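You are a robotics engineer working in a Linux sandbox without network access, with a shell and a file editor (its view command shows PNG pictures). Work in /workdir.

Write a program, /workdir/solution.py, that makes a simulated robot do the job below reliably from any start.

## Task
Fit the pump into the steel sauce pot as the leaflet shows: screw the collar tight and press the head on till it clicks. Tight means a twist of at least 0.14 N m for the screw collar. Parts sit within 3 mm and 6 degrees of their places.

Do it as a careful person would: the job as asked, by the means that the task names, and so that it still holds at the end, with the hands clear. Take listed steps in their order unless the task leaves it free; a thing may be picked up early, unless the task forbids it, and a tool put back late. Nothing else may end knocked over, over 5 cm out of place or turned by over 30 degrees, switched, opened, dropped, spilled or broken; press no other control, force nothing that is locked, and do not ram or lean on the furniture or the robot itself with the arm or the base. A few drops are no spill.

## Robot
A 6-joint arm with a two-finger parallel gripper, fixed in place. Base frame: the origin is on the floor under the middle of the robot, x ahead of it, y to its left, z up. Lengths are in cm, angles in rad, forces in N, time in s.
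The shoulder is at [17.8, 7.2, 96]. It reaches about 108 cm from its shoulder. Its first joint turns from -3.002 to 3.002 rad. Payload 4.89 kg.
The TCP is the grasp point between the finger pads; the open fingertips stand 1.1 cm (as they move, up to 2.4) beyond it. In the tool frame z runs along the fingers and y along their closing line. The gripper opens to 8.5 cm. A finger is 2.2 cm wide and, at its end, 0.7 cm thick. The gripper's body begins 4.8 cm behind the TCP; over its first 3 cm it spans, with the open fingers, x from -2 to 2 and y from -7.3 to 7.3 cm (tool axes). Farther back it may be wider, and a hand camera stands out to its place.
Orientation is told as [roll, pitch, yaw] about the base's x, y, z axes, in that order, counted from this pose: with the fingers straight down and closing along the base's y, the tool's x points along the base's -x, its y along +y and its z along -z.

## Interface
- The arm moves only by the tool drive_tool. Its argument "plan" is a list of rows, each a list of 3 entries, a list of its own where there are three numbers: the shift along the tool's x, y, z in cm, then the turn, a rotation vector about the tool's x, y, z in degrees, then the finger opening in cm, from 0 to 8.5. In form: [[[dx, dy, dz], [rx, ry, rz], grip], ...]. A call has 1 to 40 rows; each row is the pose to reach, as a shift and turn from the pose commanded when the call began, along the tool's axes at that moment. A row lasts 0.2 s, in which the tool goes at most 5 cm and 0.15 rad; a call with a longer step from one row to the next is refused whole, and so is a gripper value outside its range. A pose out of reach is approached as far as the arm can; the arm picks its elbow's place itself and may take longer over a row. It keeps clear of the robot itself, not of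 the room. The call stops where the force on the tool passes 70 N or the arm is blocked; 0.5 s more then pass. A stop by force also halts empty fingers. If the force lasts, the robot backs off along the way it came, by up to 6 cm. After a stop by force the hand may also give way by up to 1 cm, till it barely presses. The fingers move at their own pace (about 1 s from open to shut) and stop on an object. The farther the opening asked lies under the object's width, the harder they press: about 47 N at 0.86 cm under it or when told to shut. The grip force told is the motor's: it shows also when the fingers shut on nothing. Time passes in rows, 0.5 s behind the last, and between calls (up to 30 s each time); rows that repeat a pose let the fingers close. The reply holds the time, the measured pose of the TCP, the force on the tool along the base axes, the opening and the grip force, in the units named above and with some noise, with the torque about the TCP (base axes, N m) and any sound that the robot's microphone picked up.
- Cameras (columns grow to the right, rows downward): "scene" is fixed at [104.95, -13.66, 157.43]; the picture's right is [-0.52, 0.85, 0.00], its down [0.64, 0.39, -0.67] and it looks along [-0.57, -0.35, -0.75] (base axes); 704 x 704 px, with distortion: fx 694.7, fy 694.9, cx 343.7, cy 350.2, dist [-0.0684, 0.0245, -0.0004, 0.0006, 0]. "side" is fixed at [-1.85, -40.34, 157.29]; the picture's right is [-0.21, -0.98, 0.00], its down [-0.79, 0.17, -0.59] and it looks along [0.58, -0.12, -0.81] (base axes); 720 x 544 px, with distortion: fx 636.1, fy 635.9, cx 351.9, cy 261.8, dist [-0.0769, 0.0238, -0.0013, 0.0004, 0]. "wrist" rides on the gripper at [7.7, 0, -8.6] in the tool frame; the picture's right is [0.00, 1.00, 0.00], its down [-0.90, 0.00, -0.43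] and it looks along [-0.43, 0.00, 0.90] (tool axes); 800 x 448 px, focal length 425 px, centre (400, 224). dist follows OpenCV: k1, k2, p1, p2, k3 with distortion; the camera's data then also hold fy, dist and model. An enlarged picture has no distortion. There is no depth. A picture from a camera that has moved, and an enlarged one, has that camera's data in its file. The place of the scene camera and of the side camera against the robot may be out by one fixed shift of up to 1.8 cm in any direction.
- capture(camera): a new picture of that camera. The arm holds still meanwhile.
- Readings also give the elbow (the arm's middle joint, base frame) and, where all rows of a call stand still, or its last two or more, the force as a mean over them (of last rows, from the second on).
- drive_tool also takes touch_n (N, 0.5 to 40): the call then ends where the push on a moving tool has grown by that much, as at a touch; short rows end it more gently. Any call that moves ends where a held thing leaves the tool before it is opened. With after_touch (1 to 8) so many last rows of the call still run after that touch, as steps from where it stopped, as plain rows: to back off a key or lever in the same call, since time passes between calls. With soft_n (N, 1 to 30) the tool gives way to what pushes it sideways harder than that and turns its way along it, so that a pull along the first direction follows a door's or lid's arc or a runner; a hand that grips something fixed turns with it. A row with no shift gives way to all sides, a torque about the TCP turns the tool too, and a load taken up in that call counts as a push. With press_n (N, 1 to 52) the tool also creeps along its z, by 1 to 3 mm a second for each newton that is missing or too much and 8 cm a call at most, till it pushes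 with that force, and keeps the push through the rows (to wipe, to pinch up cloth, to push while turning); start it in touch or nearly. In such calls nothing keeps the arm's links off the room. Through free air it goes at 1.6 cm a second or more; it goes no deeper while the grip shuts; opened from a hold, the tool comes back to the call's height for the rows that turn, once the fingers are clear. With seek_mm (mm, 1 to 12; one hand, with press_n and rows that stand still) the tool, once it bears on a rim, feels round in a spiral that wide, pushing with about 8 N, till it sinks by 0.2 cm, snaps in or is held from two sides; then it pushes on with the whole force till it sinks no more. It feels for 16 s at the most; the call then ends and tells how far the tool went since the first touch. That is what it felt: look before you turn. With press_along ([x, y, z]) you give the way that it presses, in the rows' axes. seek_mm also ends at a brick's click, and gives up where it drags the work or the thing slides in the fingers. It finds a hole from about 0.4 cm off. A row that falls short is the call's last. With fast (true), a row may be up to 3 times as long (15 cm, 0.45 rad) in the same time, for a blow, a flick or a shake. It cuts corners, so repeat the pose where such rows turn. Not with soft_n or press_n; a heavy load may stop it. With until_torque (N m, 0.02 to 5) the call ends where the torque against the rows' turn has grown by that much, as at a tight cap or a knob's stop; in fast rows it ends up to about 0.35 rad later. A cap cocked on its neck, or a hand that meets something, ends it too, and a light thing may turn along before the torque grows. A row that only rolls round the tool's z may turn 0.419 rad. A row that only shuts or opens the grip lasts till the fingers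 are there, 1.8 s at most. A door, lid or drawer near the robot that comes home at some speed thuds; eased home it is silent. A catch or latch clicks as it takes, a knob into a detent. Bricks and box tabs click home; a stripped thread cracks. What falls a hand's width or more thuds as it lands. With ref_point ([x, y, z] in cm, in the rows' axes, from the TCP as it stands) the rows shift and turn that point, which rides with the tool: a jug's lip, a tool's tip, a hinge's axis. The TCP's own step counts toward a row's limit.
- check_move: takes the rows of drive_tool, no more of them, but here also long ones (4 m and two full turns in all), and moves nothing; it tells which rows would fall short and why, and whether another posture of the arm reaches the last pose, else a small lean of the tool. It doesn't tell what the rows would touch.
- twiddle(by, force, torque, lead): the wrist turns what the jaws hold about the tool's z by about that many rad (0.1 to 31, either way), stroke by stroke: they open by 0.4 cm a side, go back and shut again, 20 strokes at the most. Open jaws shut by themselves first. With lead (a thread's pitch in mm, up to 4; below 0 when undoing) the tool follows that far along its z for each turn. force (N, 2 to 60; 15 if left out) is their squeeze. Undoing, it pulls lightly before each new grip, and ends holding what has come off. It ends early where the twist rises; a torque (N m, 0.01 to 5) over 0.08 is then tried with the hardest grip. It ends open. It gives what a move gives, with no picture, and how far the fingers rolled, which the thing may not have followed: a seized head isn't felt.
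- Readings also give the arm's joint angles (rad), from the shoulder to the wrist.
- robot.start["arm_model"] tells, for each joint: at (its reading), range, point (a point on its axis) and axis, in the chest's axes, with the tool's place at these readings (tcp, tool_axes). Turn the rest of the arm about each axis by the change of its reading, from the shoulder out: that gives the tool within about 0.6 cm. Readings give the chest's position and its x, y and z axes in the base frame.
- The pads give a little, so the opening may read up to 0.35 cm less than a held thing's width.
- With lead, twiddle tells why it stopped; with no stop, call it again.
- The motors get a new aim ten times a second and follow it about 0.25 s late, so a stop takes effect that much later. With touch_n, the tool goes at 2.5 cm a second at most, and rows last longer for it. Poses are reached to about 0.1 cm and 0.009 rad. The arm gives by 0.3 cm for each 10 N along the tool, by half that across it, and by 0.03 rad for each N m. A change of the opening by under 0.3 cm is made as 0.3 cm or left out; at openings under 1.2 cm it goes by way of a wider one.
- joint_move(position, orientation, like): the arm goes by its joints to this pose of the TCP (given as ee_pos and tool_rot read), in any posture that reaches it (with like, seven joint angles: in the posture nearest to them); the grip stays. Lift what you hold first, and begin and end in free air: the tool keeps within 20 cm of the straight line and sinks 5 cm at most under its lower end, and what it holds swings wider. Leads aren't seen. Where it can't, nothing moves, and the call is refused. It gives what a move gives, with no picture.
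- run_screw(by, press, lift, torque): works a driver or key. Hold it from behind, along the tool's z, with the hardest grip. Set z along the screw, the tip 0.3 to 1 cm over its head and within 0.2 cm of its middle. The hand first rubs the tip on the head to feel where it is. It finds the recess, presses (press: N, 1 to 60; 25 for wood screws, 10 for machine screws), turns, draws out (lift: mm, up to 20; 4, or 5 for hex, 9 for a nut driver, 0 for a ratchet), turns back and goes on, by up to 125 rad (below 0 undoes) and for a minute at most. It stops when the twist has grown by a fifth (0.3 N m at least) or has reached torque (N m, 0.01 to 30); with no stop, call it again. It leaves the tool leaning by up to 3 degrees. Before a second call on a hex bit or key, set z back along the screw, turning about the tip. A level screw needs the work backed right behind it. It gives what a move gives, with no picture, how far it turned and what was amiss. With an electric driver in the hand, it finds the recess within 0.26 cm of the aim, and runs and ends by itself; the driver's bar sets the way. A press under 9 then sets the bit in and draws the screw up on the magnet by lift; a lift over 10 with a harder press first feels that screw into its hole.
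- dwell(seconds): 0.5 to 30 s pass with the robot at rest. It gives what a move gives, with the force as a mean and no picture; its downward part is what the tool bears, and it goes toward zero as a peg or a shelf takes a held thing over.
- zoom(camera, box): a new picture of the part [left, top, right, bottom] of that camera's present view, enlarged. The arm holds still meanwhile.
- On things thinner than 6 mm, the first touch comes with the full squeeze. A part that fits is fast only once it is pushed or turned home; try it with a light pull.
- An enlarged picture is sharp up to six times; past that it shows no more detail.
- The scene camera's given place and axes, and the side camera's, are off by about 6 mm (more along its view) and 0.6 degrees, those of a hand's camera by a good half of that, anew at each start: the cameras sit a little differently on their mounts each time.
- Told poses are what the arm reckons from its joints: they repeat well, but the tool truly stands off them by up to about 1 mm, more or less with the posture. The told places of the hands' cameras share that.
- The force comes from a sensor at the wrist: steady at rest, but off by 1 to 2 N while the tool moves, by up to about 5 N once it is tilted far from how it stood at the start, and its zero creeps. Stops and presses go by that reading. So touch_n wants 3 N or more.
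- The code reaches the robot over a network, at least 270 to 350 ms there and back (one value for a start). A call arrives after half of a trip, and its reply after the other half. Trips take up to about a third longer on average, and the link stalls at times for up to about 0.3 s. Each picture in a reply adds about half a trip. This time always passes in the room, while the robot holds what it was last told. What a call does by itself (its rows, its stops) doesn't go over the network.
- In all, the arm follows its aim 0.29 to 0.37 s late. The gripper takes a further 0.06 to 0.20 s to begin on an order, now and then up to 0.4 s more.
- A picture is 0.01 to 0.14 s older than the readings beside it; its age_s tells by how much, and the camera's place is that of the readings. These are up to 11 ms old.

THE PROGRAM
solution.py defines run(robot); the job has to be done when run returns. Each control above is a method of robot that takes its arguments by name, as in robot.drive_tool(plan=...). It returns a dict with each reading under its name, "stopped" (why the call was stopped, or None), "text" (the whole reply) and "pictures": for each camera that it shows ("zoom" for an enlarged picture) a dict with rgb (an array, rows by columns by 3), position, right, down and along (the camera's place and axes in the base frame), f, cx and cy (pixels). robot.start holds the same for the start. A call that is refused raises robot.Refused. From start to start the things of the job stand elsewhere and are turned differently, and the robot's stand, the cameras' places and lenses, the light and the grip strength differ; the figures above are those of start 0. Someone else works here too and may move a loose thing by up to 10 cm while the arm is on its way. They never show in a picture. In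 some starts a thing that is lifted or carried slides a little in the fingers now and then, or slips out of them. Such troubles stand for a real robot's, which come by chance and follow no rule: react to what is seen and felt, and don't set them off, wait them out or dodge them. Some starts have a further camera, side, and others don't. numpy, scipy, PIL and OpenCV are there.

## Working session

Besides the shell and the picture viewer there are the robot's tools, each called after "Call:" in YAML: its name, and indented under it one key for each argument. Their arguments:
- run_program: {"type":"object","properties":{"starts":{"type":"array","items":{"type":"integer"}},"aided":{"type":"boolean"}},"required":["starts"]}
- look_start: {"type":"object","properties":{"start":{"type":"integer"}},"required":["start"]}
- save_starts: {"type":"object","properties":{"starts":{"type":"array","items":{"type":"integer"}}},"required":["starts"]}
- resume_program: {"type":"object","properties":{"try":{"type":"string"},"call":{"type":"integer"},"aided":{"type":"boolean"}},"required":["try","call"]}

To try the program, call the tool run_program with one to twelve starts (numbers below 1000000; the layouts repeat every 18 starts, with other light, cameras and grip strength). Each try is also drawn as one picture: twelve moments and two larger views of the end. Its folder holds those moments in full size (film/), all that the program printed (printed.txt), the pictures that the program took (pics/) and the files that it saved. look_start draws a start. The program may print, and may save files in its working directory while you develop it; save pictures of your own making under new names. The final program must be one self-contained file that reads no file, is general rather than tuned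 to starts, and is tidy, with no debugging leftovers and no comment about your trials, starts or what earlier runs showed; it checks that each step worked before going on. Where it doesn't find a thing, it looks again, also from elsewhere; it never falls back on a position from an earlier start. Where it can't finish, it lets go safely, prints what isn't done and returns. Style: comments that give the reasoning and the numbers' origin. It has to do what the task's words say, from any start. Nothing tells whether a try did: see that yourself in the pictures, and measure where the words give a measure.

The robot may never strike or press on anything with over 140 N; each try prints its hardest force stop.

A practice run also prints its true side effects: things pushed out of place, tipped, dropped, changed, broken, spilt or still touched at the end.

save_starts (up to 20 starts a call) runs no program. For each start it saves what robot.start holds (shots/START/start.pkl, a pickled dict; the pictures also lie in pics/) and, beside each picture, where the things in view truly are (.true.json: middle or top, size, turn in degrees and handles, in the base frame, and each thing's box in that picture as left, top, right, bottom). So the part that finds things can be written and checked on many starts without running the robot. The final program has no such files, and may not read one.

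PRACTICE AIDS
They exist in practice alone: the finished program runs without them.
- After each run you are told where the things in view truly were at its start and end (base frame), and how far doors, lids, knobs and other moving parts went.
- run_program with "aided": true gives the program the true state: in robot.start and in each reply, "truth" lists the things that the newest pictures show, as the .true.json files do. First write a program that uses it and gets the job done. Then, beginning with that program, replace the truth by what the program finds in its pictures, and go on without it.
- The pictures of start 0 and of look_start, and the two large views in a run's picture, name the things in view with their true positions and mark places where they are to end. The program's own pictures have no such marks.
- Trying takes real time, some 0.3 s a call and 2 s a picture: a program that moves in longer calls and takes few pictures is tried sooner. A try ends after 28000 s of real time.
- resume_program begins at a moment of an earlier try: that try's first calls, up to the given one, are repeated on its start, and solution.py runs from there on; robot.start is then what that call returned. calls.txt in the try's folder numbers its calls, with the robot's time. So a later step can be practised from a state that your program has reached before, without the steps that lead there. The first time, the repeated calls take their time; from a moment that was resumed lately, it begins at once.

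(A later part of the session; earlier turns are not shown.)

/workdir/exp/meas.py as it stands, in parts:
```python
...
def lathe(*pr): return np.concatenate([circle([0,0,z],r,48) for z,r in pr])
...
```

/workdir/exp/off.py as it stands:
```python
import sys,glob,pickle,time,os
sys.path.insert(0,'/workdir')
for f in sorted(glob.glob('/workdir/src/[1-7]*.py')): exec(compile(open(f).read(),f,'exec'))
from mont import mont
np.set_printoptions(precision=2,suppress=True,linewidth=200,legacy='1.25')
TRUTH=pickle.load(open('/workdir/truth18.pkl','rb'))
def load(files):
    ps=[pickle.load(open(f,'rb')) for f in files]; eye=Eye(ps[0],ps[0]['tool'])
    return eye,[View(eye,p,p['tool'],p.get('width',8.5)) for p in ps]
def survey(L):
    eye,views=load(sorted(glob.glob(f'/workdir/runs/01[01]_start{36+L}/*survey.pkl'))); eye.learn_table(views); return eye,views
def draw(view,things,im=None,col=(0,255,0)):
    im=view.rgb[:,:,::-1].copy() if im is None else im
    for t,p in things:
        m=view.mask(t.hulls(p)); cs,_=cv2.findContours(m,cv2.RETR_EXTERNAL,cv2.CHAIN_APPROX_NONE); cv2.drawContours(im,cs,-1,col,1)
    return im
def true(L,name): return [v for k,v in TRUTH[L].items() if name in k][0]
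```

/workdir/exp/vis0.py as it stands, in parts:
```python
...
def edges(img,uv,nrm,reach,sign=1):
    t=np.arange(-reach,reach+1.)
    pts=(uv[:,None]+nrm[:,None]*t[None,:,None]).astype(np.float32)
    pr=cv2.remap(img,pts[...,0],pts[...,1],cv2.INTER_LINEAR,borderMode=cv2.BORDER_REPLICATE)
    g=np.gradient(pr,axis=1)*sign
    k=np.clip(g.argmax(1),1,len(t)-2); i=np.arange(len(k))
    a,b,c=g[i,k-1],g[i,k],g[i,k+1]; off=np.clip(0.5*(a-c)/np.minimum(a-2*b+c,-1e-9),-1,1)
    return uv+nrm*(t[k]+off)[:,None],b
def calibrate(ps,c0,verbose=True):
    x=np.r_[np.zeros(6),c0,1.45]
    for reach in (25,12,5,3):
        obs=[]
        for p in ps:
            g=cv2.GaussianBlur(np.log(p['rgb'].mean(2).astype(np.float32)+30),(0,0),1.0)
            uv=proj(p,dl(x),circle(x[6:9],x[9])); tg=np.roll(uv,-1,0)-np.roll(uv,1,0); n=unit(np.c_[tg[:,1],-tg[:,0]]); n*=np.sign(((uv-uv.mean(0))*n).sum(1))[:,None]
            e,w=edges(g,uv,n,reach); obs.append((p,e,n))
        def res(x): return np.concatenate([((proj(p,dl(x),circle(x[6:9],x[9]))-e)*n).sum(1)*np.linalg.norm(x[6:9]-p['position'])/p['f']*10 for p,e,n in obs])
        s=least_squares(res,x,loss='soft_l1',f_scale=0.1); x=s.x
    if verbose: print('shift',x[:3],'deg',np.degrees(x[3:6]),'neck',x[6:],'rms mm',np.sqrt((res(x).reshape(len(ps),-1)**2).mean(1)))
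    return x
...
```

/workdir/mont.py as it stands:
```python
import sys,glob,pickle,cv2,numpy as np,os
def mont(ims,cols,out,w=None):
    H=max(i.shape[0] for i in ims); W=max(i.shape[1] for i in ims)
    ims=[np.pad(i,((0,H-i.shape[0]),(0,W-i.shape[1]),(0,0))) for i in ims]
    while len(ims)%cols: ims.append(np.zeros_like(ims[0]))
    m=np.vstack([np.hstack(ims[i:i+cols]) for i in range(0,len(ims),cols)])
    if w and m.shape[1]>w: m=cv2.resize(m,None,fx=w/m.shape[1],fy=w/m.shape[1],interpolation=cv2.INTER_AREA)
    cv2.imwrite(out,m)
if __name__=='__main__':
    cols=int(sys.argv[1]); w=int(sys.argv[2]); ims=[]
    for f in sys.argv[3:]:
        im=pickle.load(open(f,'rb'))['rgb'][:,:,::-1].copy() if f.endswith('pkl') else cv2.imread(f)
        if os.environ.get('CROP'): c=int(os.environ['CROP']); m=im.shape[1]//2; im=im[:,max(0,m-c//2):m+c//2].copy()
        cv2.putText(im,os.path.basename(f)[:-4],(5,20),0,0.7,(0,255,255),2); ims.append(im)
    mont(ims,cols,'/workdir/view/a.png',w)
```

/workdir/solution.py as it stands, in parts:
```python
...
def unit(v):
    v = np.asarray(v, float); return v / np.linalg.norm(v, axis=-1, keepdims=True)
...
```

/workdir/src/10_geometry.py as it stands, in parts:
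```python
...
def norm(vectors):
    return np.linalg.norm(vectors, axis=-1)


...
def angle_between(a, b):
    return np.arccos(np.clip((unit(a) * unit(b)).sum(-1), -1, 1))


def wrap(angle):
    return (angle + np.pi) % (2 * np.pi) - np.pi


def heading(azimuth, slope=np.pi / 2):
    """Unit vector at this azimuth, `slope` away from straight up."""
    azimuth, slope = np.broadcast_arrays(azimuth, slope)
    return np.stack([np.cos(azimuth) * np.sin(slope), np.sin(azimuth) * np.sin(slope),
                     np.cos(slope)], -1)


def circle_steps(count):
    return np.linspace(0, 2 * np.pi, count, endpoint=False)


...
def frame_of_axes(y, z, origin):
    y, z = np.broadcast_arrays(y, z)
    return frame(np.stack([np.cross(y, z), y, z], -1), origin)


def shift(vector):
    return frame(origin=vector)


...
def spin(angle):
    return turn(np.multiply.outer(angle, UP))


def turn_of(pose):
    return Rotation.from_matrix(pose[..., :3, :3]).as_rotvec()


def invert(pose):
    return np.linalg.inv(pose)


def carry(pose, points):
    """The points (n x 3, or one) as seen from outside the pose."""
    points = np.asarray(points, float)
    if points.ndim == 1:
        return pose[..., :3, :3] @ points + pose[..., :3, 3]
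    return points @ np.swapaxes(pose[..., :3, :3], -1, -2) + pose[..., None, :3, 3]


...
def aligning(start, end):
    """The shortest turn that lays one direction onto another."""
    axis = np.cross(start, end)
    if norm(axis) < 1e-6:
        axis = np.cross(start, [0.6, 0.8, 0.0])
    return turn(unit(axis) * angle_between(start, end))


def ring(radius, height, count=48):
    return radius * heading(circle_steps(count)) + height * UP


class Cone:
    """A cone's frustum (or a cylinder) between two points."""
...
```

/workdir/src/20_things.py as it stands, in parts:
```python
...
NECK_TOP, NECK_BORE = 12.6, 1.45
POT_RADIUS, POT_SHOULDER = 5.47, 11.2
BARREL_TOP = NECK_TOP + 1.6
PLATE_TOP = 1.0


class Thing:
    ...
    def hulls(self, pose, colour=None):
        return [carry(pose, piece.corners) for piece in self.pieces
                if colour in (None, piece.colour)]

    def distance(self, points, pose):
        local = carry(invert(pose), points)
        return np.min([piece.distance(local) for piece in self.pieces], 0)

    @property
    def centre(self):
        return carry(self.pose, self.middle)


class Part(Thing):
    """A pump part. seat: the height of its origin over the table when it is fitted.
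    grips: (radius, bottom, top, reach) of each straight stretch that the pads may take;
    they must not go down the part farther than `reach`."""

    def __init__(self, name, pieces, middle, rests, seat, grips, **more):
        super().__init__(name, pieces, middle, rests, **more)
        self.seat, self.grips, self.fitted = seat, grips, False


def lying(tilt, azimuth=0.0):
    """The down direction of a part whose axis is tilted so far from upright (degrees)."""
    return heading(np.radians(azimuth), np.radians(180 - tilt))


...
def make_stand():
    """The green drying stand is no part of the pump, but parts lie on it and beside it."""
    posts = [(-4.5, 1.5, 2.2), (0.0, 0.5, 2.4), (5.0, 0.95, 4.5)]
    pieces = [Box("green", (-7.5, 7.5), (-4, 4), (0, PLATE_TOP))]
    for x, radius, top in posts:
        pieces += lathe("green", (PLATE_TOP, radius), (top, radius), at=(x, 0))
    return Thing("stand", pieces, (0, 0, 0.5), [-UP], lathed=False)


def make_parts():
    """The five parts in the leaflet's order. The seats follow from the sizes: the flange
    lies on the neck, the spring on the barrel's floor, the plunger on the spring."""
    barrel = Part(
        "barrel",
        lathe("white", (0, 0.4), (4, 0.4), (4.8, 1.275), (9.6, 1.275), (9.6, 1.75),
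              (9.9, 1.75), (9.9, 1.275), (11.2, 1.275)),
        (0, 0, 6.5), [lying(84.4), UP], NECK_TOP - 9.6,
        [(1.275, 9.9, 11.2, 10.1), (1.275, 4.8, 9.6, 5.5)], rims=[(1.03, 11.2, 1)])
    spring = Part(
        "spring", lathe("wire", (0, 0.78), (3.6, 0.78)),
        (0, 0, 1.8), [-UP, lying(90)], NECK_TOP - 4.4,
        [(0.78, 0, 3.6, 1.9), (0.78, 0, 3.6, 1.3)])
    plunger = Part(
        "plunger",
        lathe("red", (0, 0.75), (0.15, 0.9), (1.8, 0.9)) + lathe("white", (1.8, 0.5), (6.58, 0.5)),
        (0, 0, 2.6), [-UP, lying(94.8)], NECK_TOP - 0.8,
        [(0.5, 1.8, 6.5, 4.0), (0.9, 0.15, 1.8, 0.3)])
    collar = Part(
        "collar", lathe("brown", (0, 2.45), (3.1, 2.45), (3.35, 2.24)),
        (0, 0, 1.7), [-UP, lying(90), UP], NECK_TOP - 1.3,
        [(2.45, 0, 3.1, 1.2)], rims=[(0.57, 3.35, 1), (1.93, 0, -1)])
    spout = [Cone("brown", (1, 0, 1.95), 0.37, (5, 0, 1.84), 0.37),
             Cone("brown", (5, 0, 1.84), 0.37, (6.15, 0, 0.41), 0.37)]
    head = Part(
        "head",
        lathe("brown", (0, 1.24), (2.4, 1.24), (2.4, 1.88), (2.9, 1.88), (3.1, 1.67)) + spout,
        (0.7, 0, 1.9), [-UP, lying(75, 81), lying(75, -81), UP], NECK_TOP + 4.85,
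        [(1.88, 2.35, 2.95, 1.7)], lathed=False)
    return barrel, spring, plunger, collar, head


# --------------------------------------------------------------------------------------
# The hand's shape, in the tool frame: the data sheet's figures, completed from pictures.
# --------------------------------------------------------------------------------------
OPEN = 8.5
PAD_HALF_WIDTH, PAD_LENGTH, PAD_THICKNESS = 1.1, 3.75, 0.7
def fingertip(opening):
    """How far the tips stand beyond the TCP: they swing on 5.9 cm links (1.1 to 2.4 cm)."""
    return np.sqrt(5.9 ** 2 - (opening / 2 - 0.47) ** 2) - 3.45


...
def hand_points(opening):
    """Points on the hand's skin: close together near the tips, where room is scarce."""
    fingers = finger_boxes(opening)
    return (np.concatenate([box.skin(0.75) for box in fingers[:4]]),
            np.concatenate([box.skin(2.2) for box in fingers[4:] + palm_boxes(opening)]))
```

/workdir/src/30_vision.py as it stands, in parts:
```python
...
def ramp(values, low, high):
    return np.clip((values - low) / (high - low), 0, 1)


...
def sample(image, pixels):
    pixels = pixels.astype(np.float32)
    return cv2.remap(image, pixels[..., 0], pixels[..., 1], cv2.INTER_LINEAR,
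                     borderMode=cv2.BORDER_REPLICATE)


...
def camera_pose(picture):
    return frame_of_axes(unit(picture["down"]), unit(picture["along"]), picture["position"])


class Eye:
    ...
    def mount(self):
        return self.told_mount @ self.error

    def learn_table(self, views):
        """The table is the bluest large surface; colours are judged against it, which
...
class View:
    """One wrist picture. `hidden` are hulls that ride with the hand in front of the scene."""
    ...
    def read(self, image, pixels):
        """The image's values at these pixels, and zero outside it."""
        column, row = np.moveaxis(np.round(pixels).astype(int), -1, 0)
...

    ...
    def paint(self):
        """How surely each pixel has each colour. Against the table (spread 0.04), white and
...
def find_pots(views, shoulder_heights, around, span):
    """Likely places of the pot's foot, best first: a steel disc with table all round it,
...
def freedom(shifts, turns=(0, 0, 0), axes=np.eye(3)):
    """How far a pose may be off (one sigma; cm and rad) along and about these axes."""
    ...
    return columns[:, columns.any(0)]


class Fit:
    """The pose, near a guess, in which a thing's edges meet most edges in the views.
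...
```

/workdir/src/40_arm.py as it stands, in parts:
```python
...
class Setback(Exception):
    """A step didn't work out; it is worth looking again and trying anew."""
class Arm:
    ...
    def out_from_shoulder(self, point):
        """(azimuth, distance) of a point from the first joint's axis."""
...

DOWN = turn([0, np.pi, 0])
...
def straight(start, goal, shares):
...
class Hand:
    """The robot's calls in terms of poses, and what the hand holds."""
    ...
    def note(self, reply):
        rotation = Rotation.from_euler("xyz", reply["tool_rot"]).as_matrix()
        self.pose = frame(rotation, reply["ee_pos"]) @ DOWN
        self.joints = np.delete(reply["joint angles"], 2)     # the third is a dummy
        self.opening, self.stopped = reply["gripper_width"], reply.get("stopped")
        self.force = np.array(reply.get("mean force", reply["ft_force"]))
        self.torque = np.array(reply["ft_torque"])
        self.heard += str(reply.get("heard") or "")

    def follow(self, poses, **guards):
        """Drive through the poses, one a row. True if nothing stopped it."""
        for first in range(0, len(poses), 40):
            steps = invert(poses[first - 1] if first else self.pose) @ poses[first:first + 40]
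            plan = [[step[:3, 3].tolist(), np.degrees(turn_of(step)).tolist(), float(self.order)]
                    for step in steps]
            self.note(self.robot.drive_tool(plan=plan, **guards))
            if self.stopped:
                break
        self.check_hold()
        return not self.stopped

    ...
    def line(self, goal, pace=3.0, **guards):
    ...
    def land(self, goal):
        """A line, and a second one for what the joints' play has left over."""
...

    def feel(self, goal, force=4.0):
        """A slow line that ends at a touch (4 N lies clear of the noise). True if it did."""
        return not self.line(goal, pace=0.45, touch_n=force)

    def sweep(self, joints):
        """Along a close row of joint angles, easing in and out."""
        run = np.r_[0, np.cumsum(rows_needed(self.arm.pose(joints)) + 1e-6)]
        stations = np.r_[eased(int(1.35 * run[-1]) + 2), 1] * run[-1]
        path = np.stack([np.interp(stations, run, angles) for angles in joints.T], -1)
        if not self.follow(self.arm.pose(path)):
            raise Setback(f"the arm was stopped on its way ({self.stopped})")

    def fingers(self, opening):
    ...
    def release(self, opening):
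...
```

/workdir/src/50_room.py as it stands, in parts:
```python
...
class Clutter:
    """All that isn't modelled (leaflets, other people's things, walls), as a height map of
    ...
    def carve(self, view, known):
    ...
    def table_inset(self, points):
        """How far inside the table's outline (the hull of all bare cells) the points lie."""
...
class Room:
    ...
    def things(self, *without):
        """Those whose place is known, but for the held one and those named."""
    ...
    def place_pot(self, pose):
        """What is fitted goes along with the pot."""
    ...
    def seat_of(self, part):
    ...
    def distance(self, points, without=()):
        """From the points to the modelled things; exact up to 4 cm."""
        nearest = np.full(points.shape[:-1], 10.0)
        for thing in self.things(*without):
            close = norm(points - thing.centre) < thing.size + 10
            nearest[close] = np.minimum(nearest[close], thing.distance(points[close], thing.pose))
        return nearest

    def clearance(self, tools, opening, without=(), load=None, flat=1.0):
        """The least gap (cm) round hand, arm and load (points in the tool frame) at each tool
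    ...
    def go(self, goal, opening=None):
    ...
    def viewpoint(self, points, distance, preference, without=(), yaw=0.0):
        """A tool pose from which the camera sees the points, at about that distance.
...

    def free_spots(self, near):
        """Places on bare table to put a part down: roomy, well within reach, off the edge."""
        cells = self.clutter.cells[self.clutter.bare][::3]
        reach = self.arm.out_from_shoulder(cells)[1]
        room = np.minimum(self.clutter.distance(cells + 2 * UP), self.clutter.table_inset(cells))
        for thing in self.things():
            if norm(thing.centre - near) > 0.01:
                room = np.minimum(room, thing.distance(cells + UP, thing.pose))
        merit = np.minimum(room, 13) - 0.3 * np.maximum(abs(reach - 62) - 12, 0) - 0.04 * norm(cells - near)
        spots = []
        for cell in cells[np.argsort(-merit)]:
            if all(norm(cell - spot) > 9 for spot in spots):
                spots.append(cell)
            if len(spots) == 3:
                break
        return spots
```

View /workdir/view/a.png

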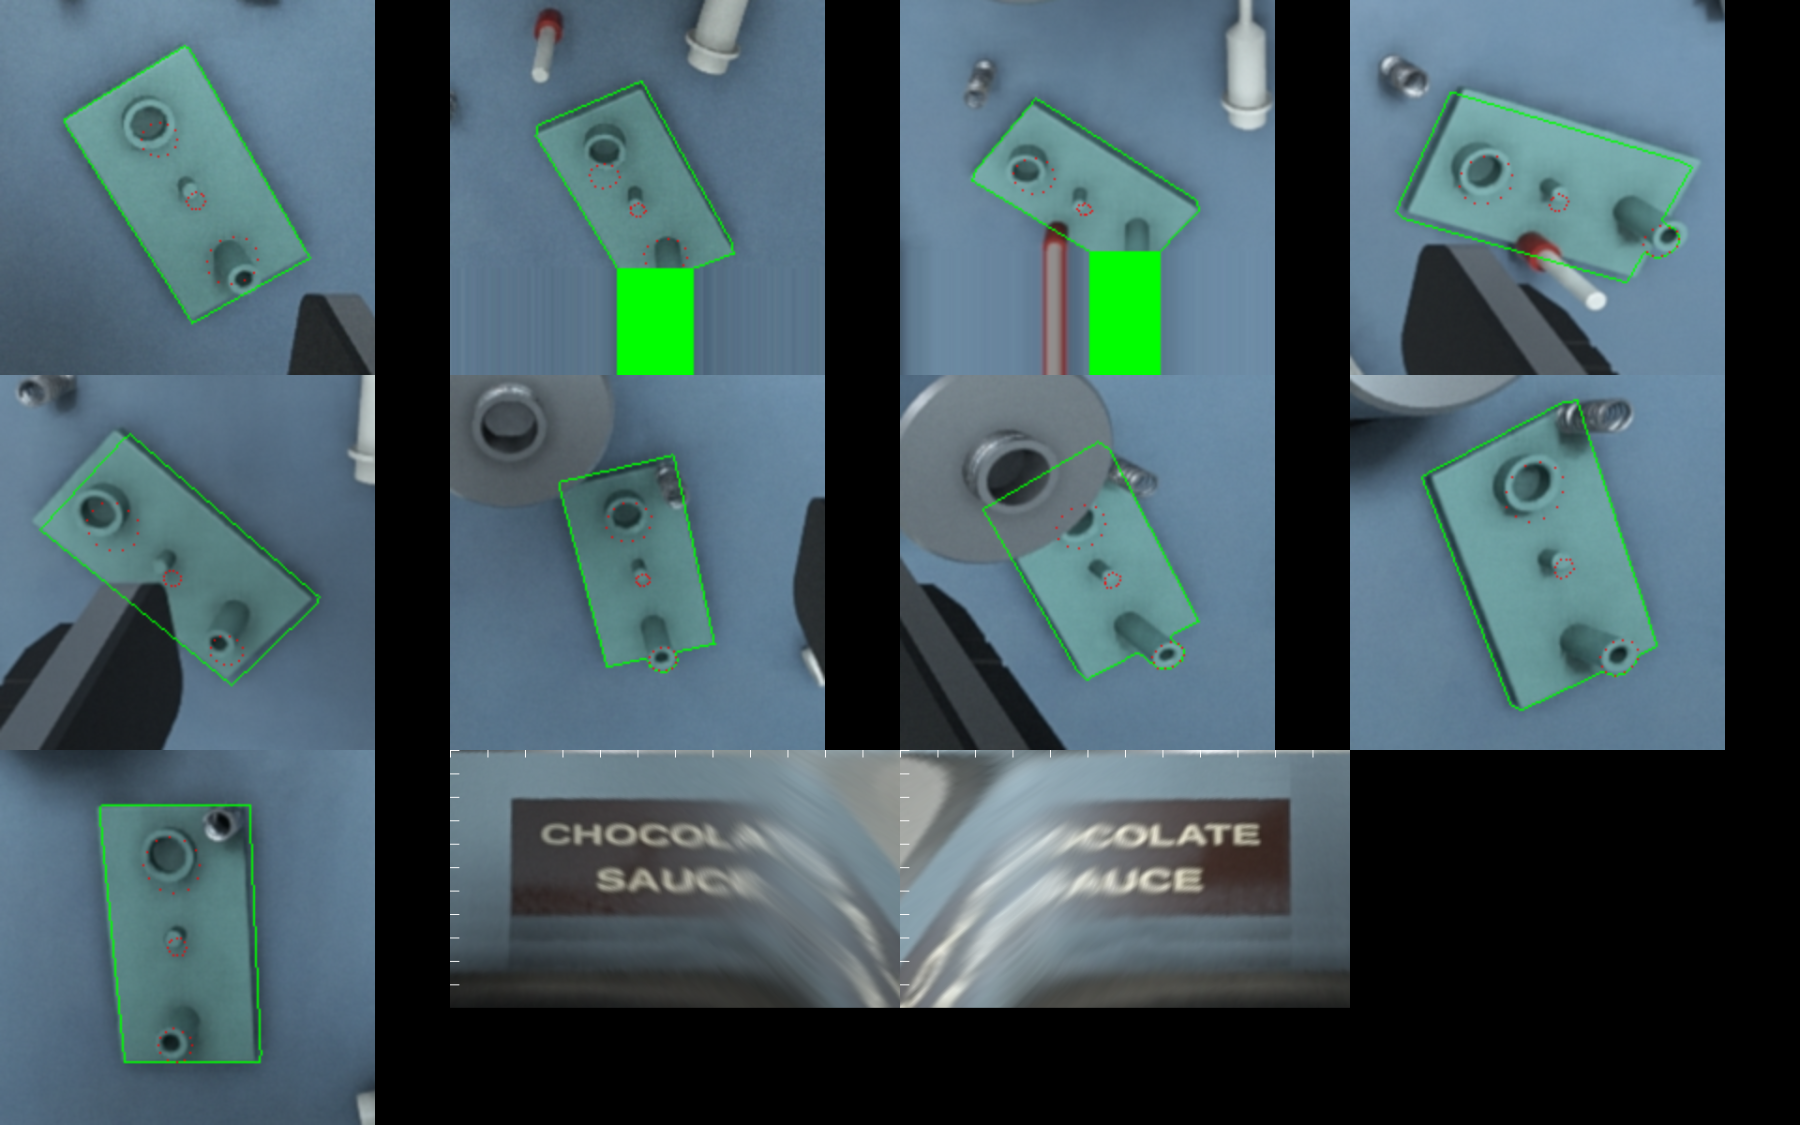

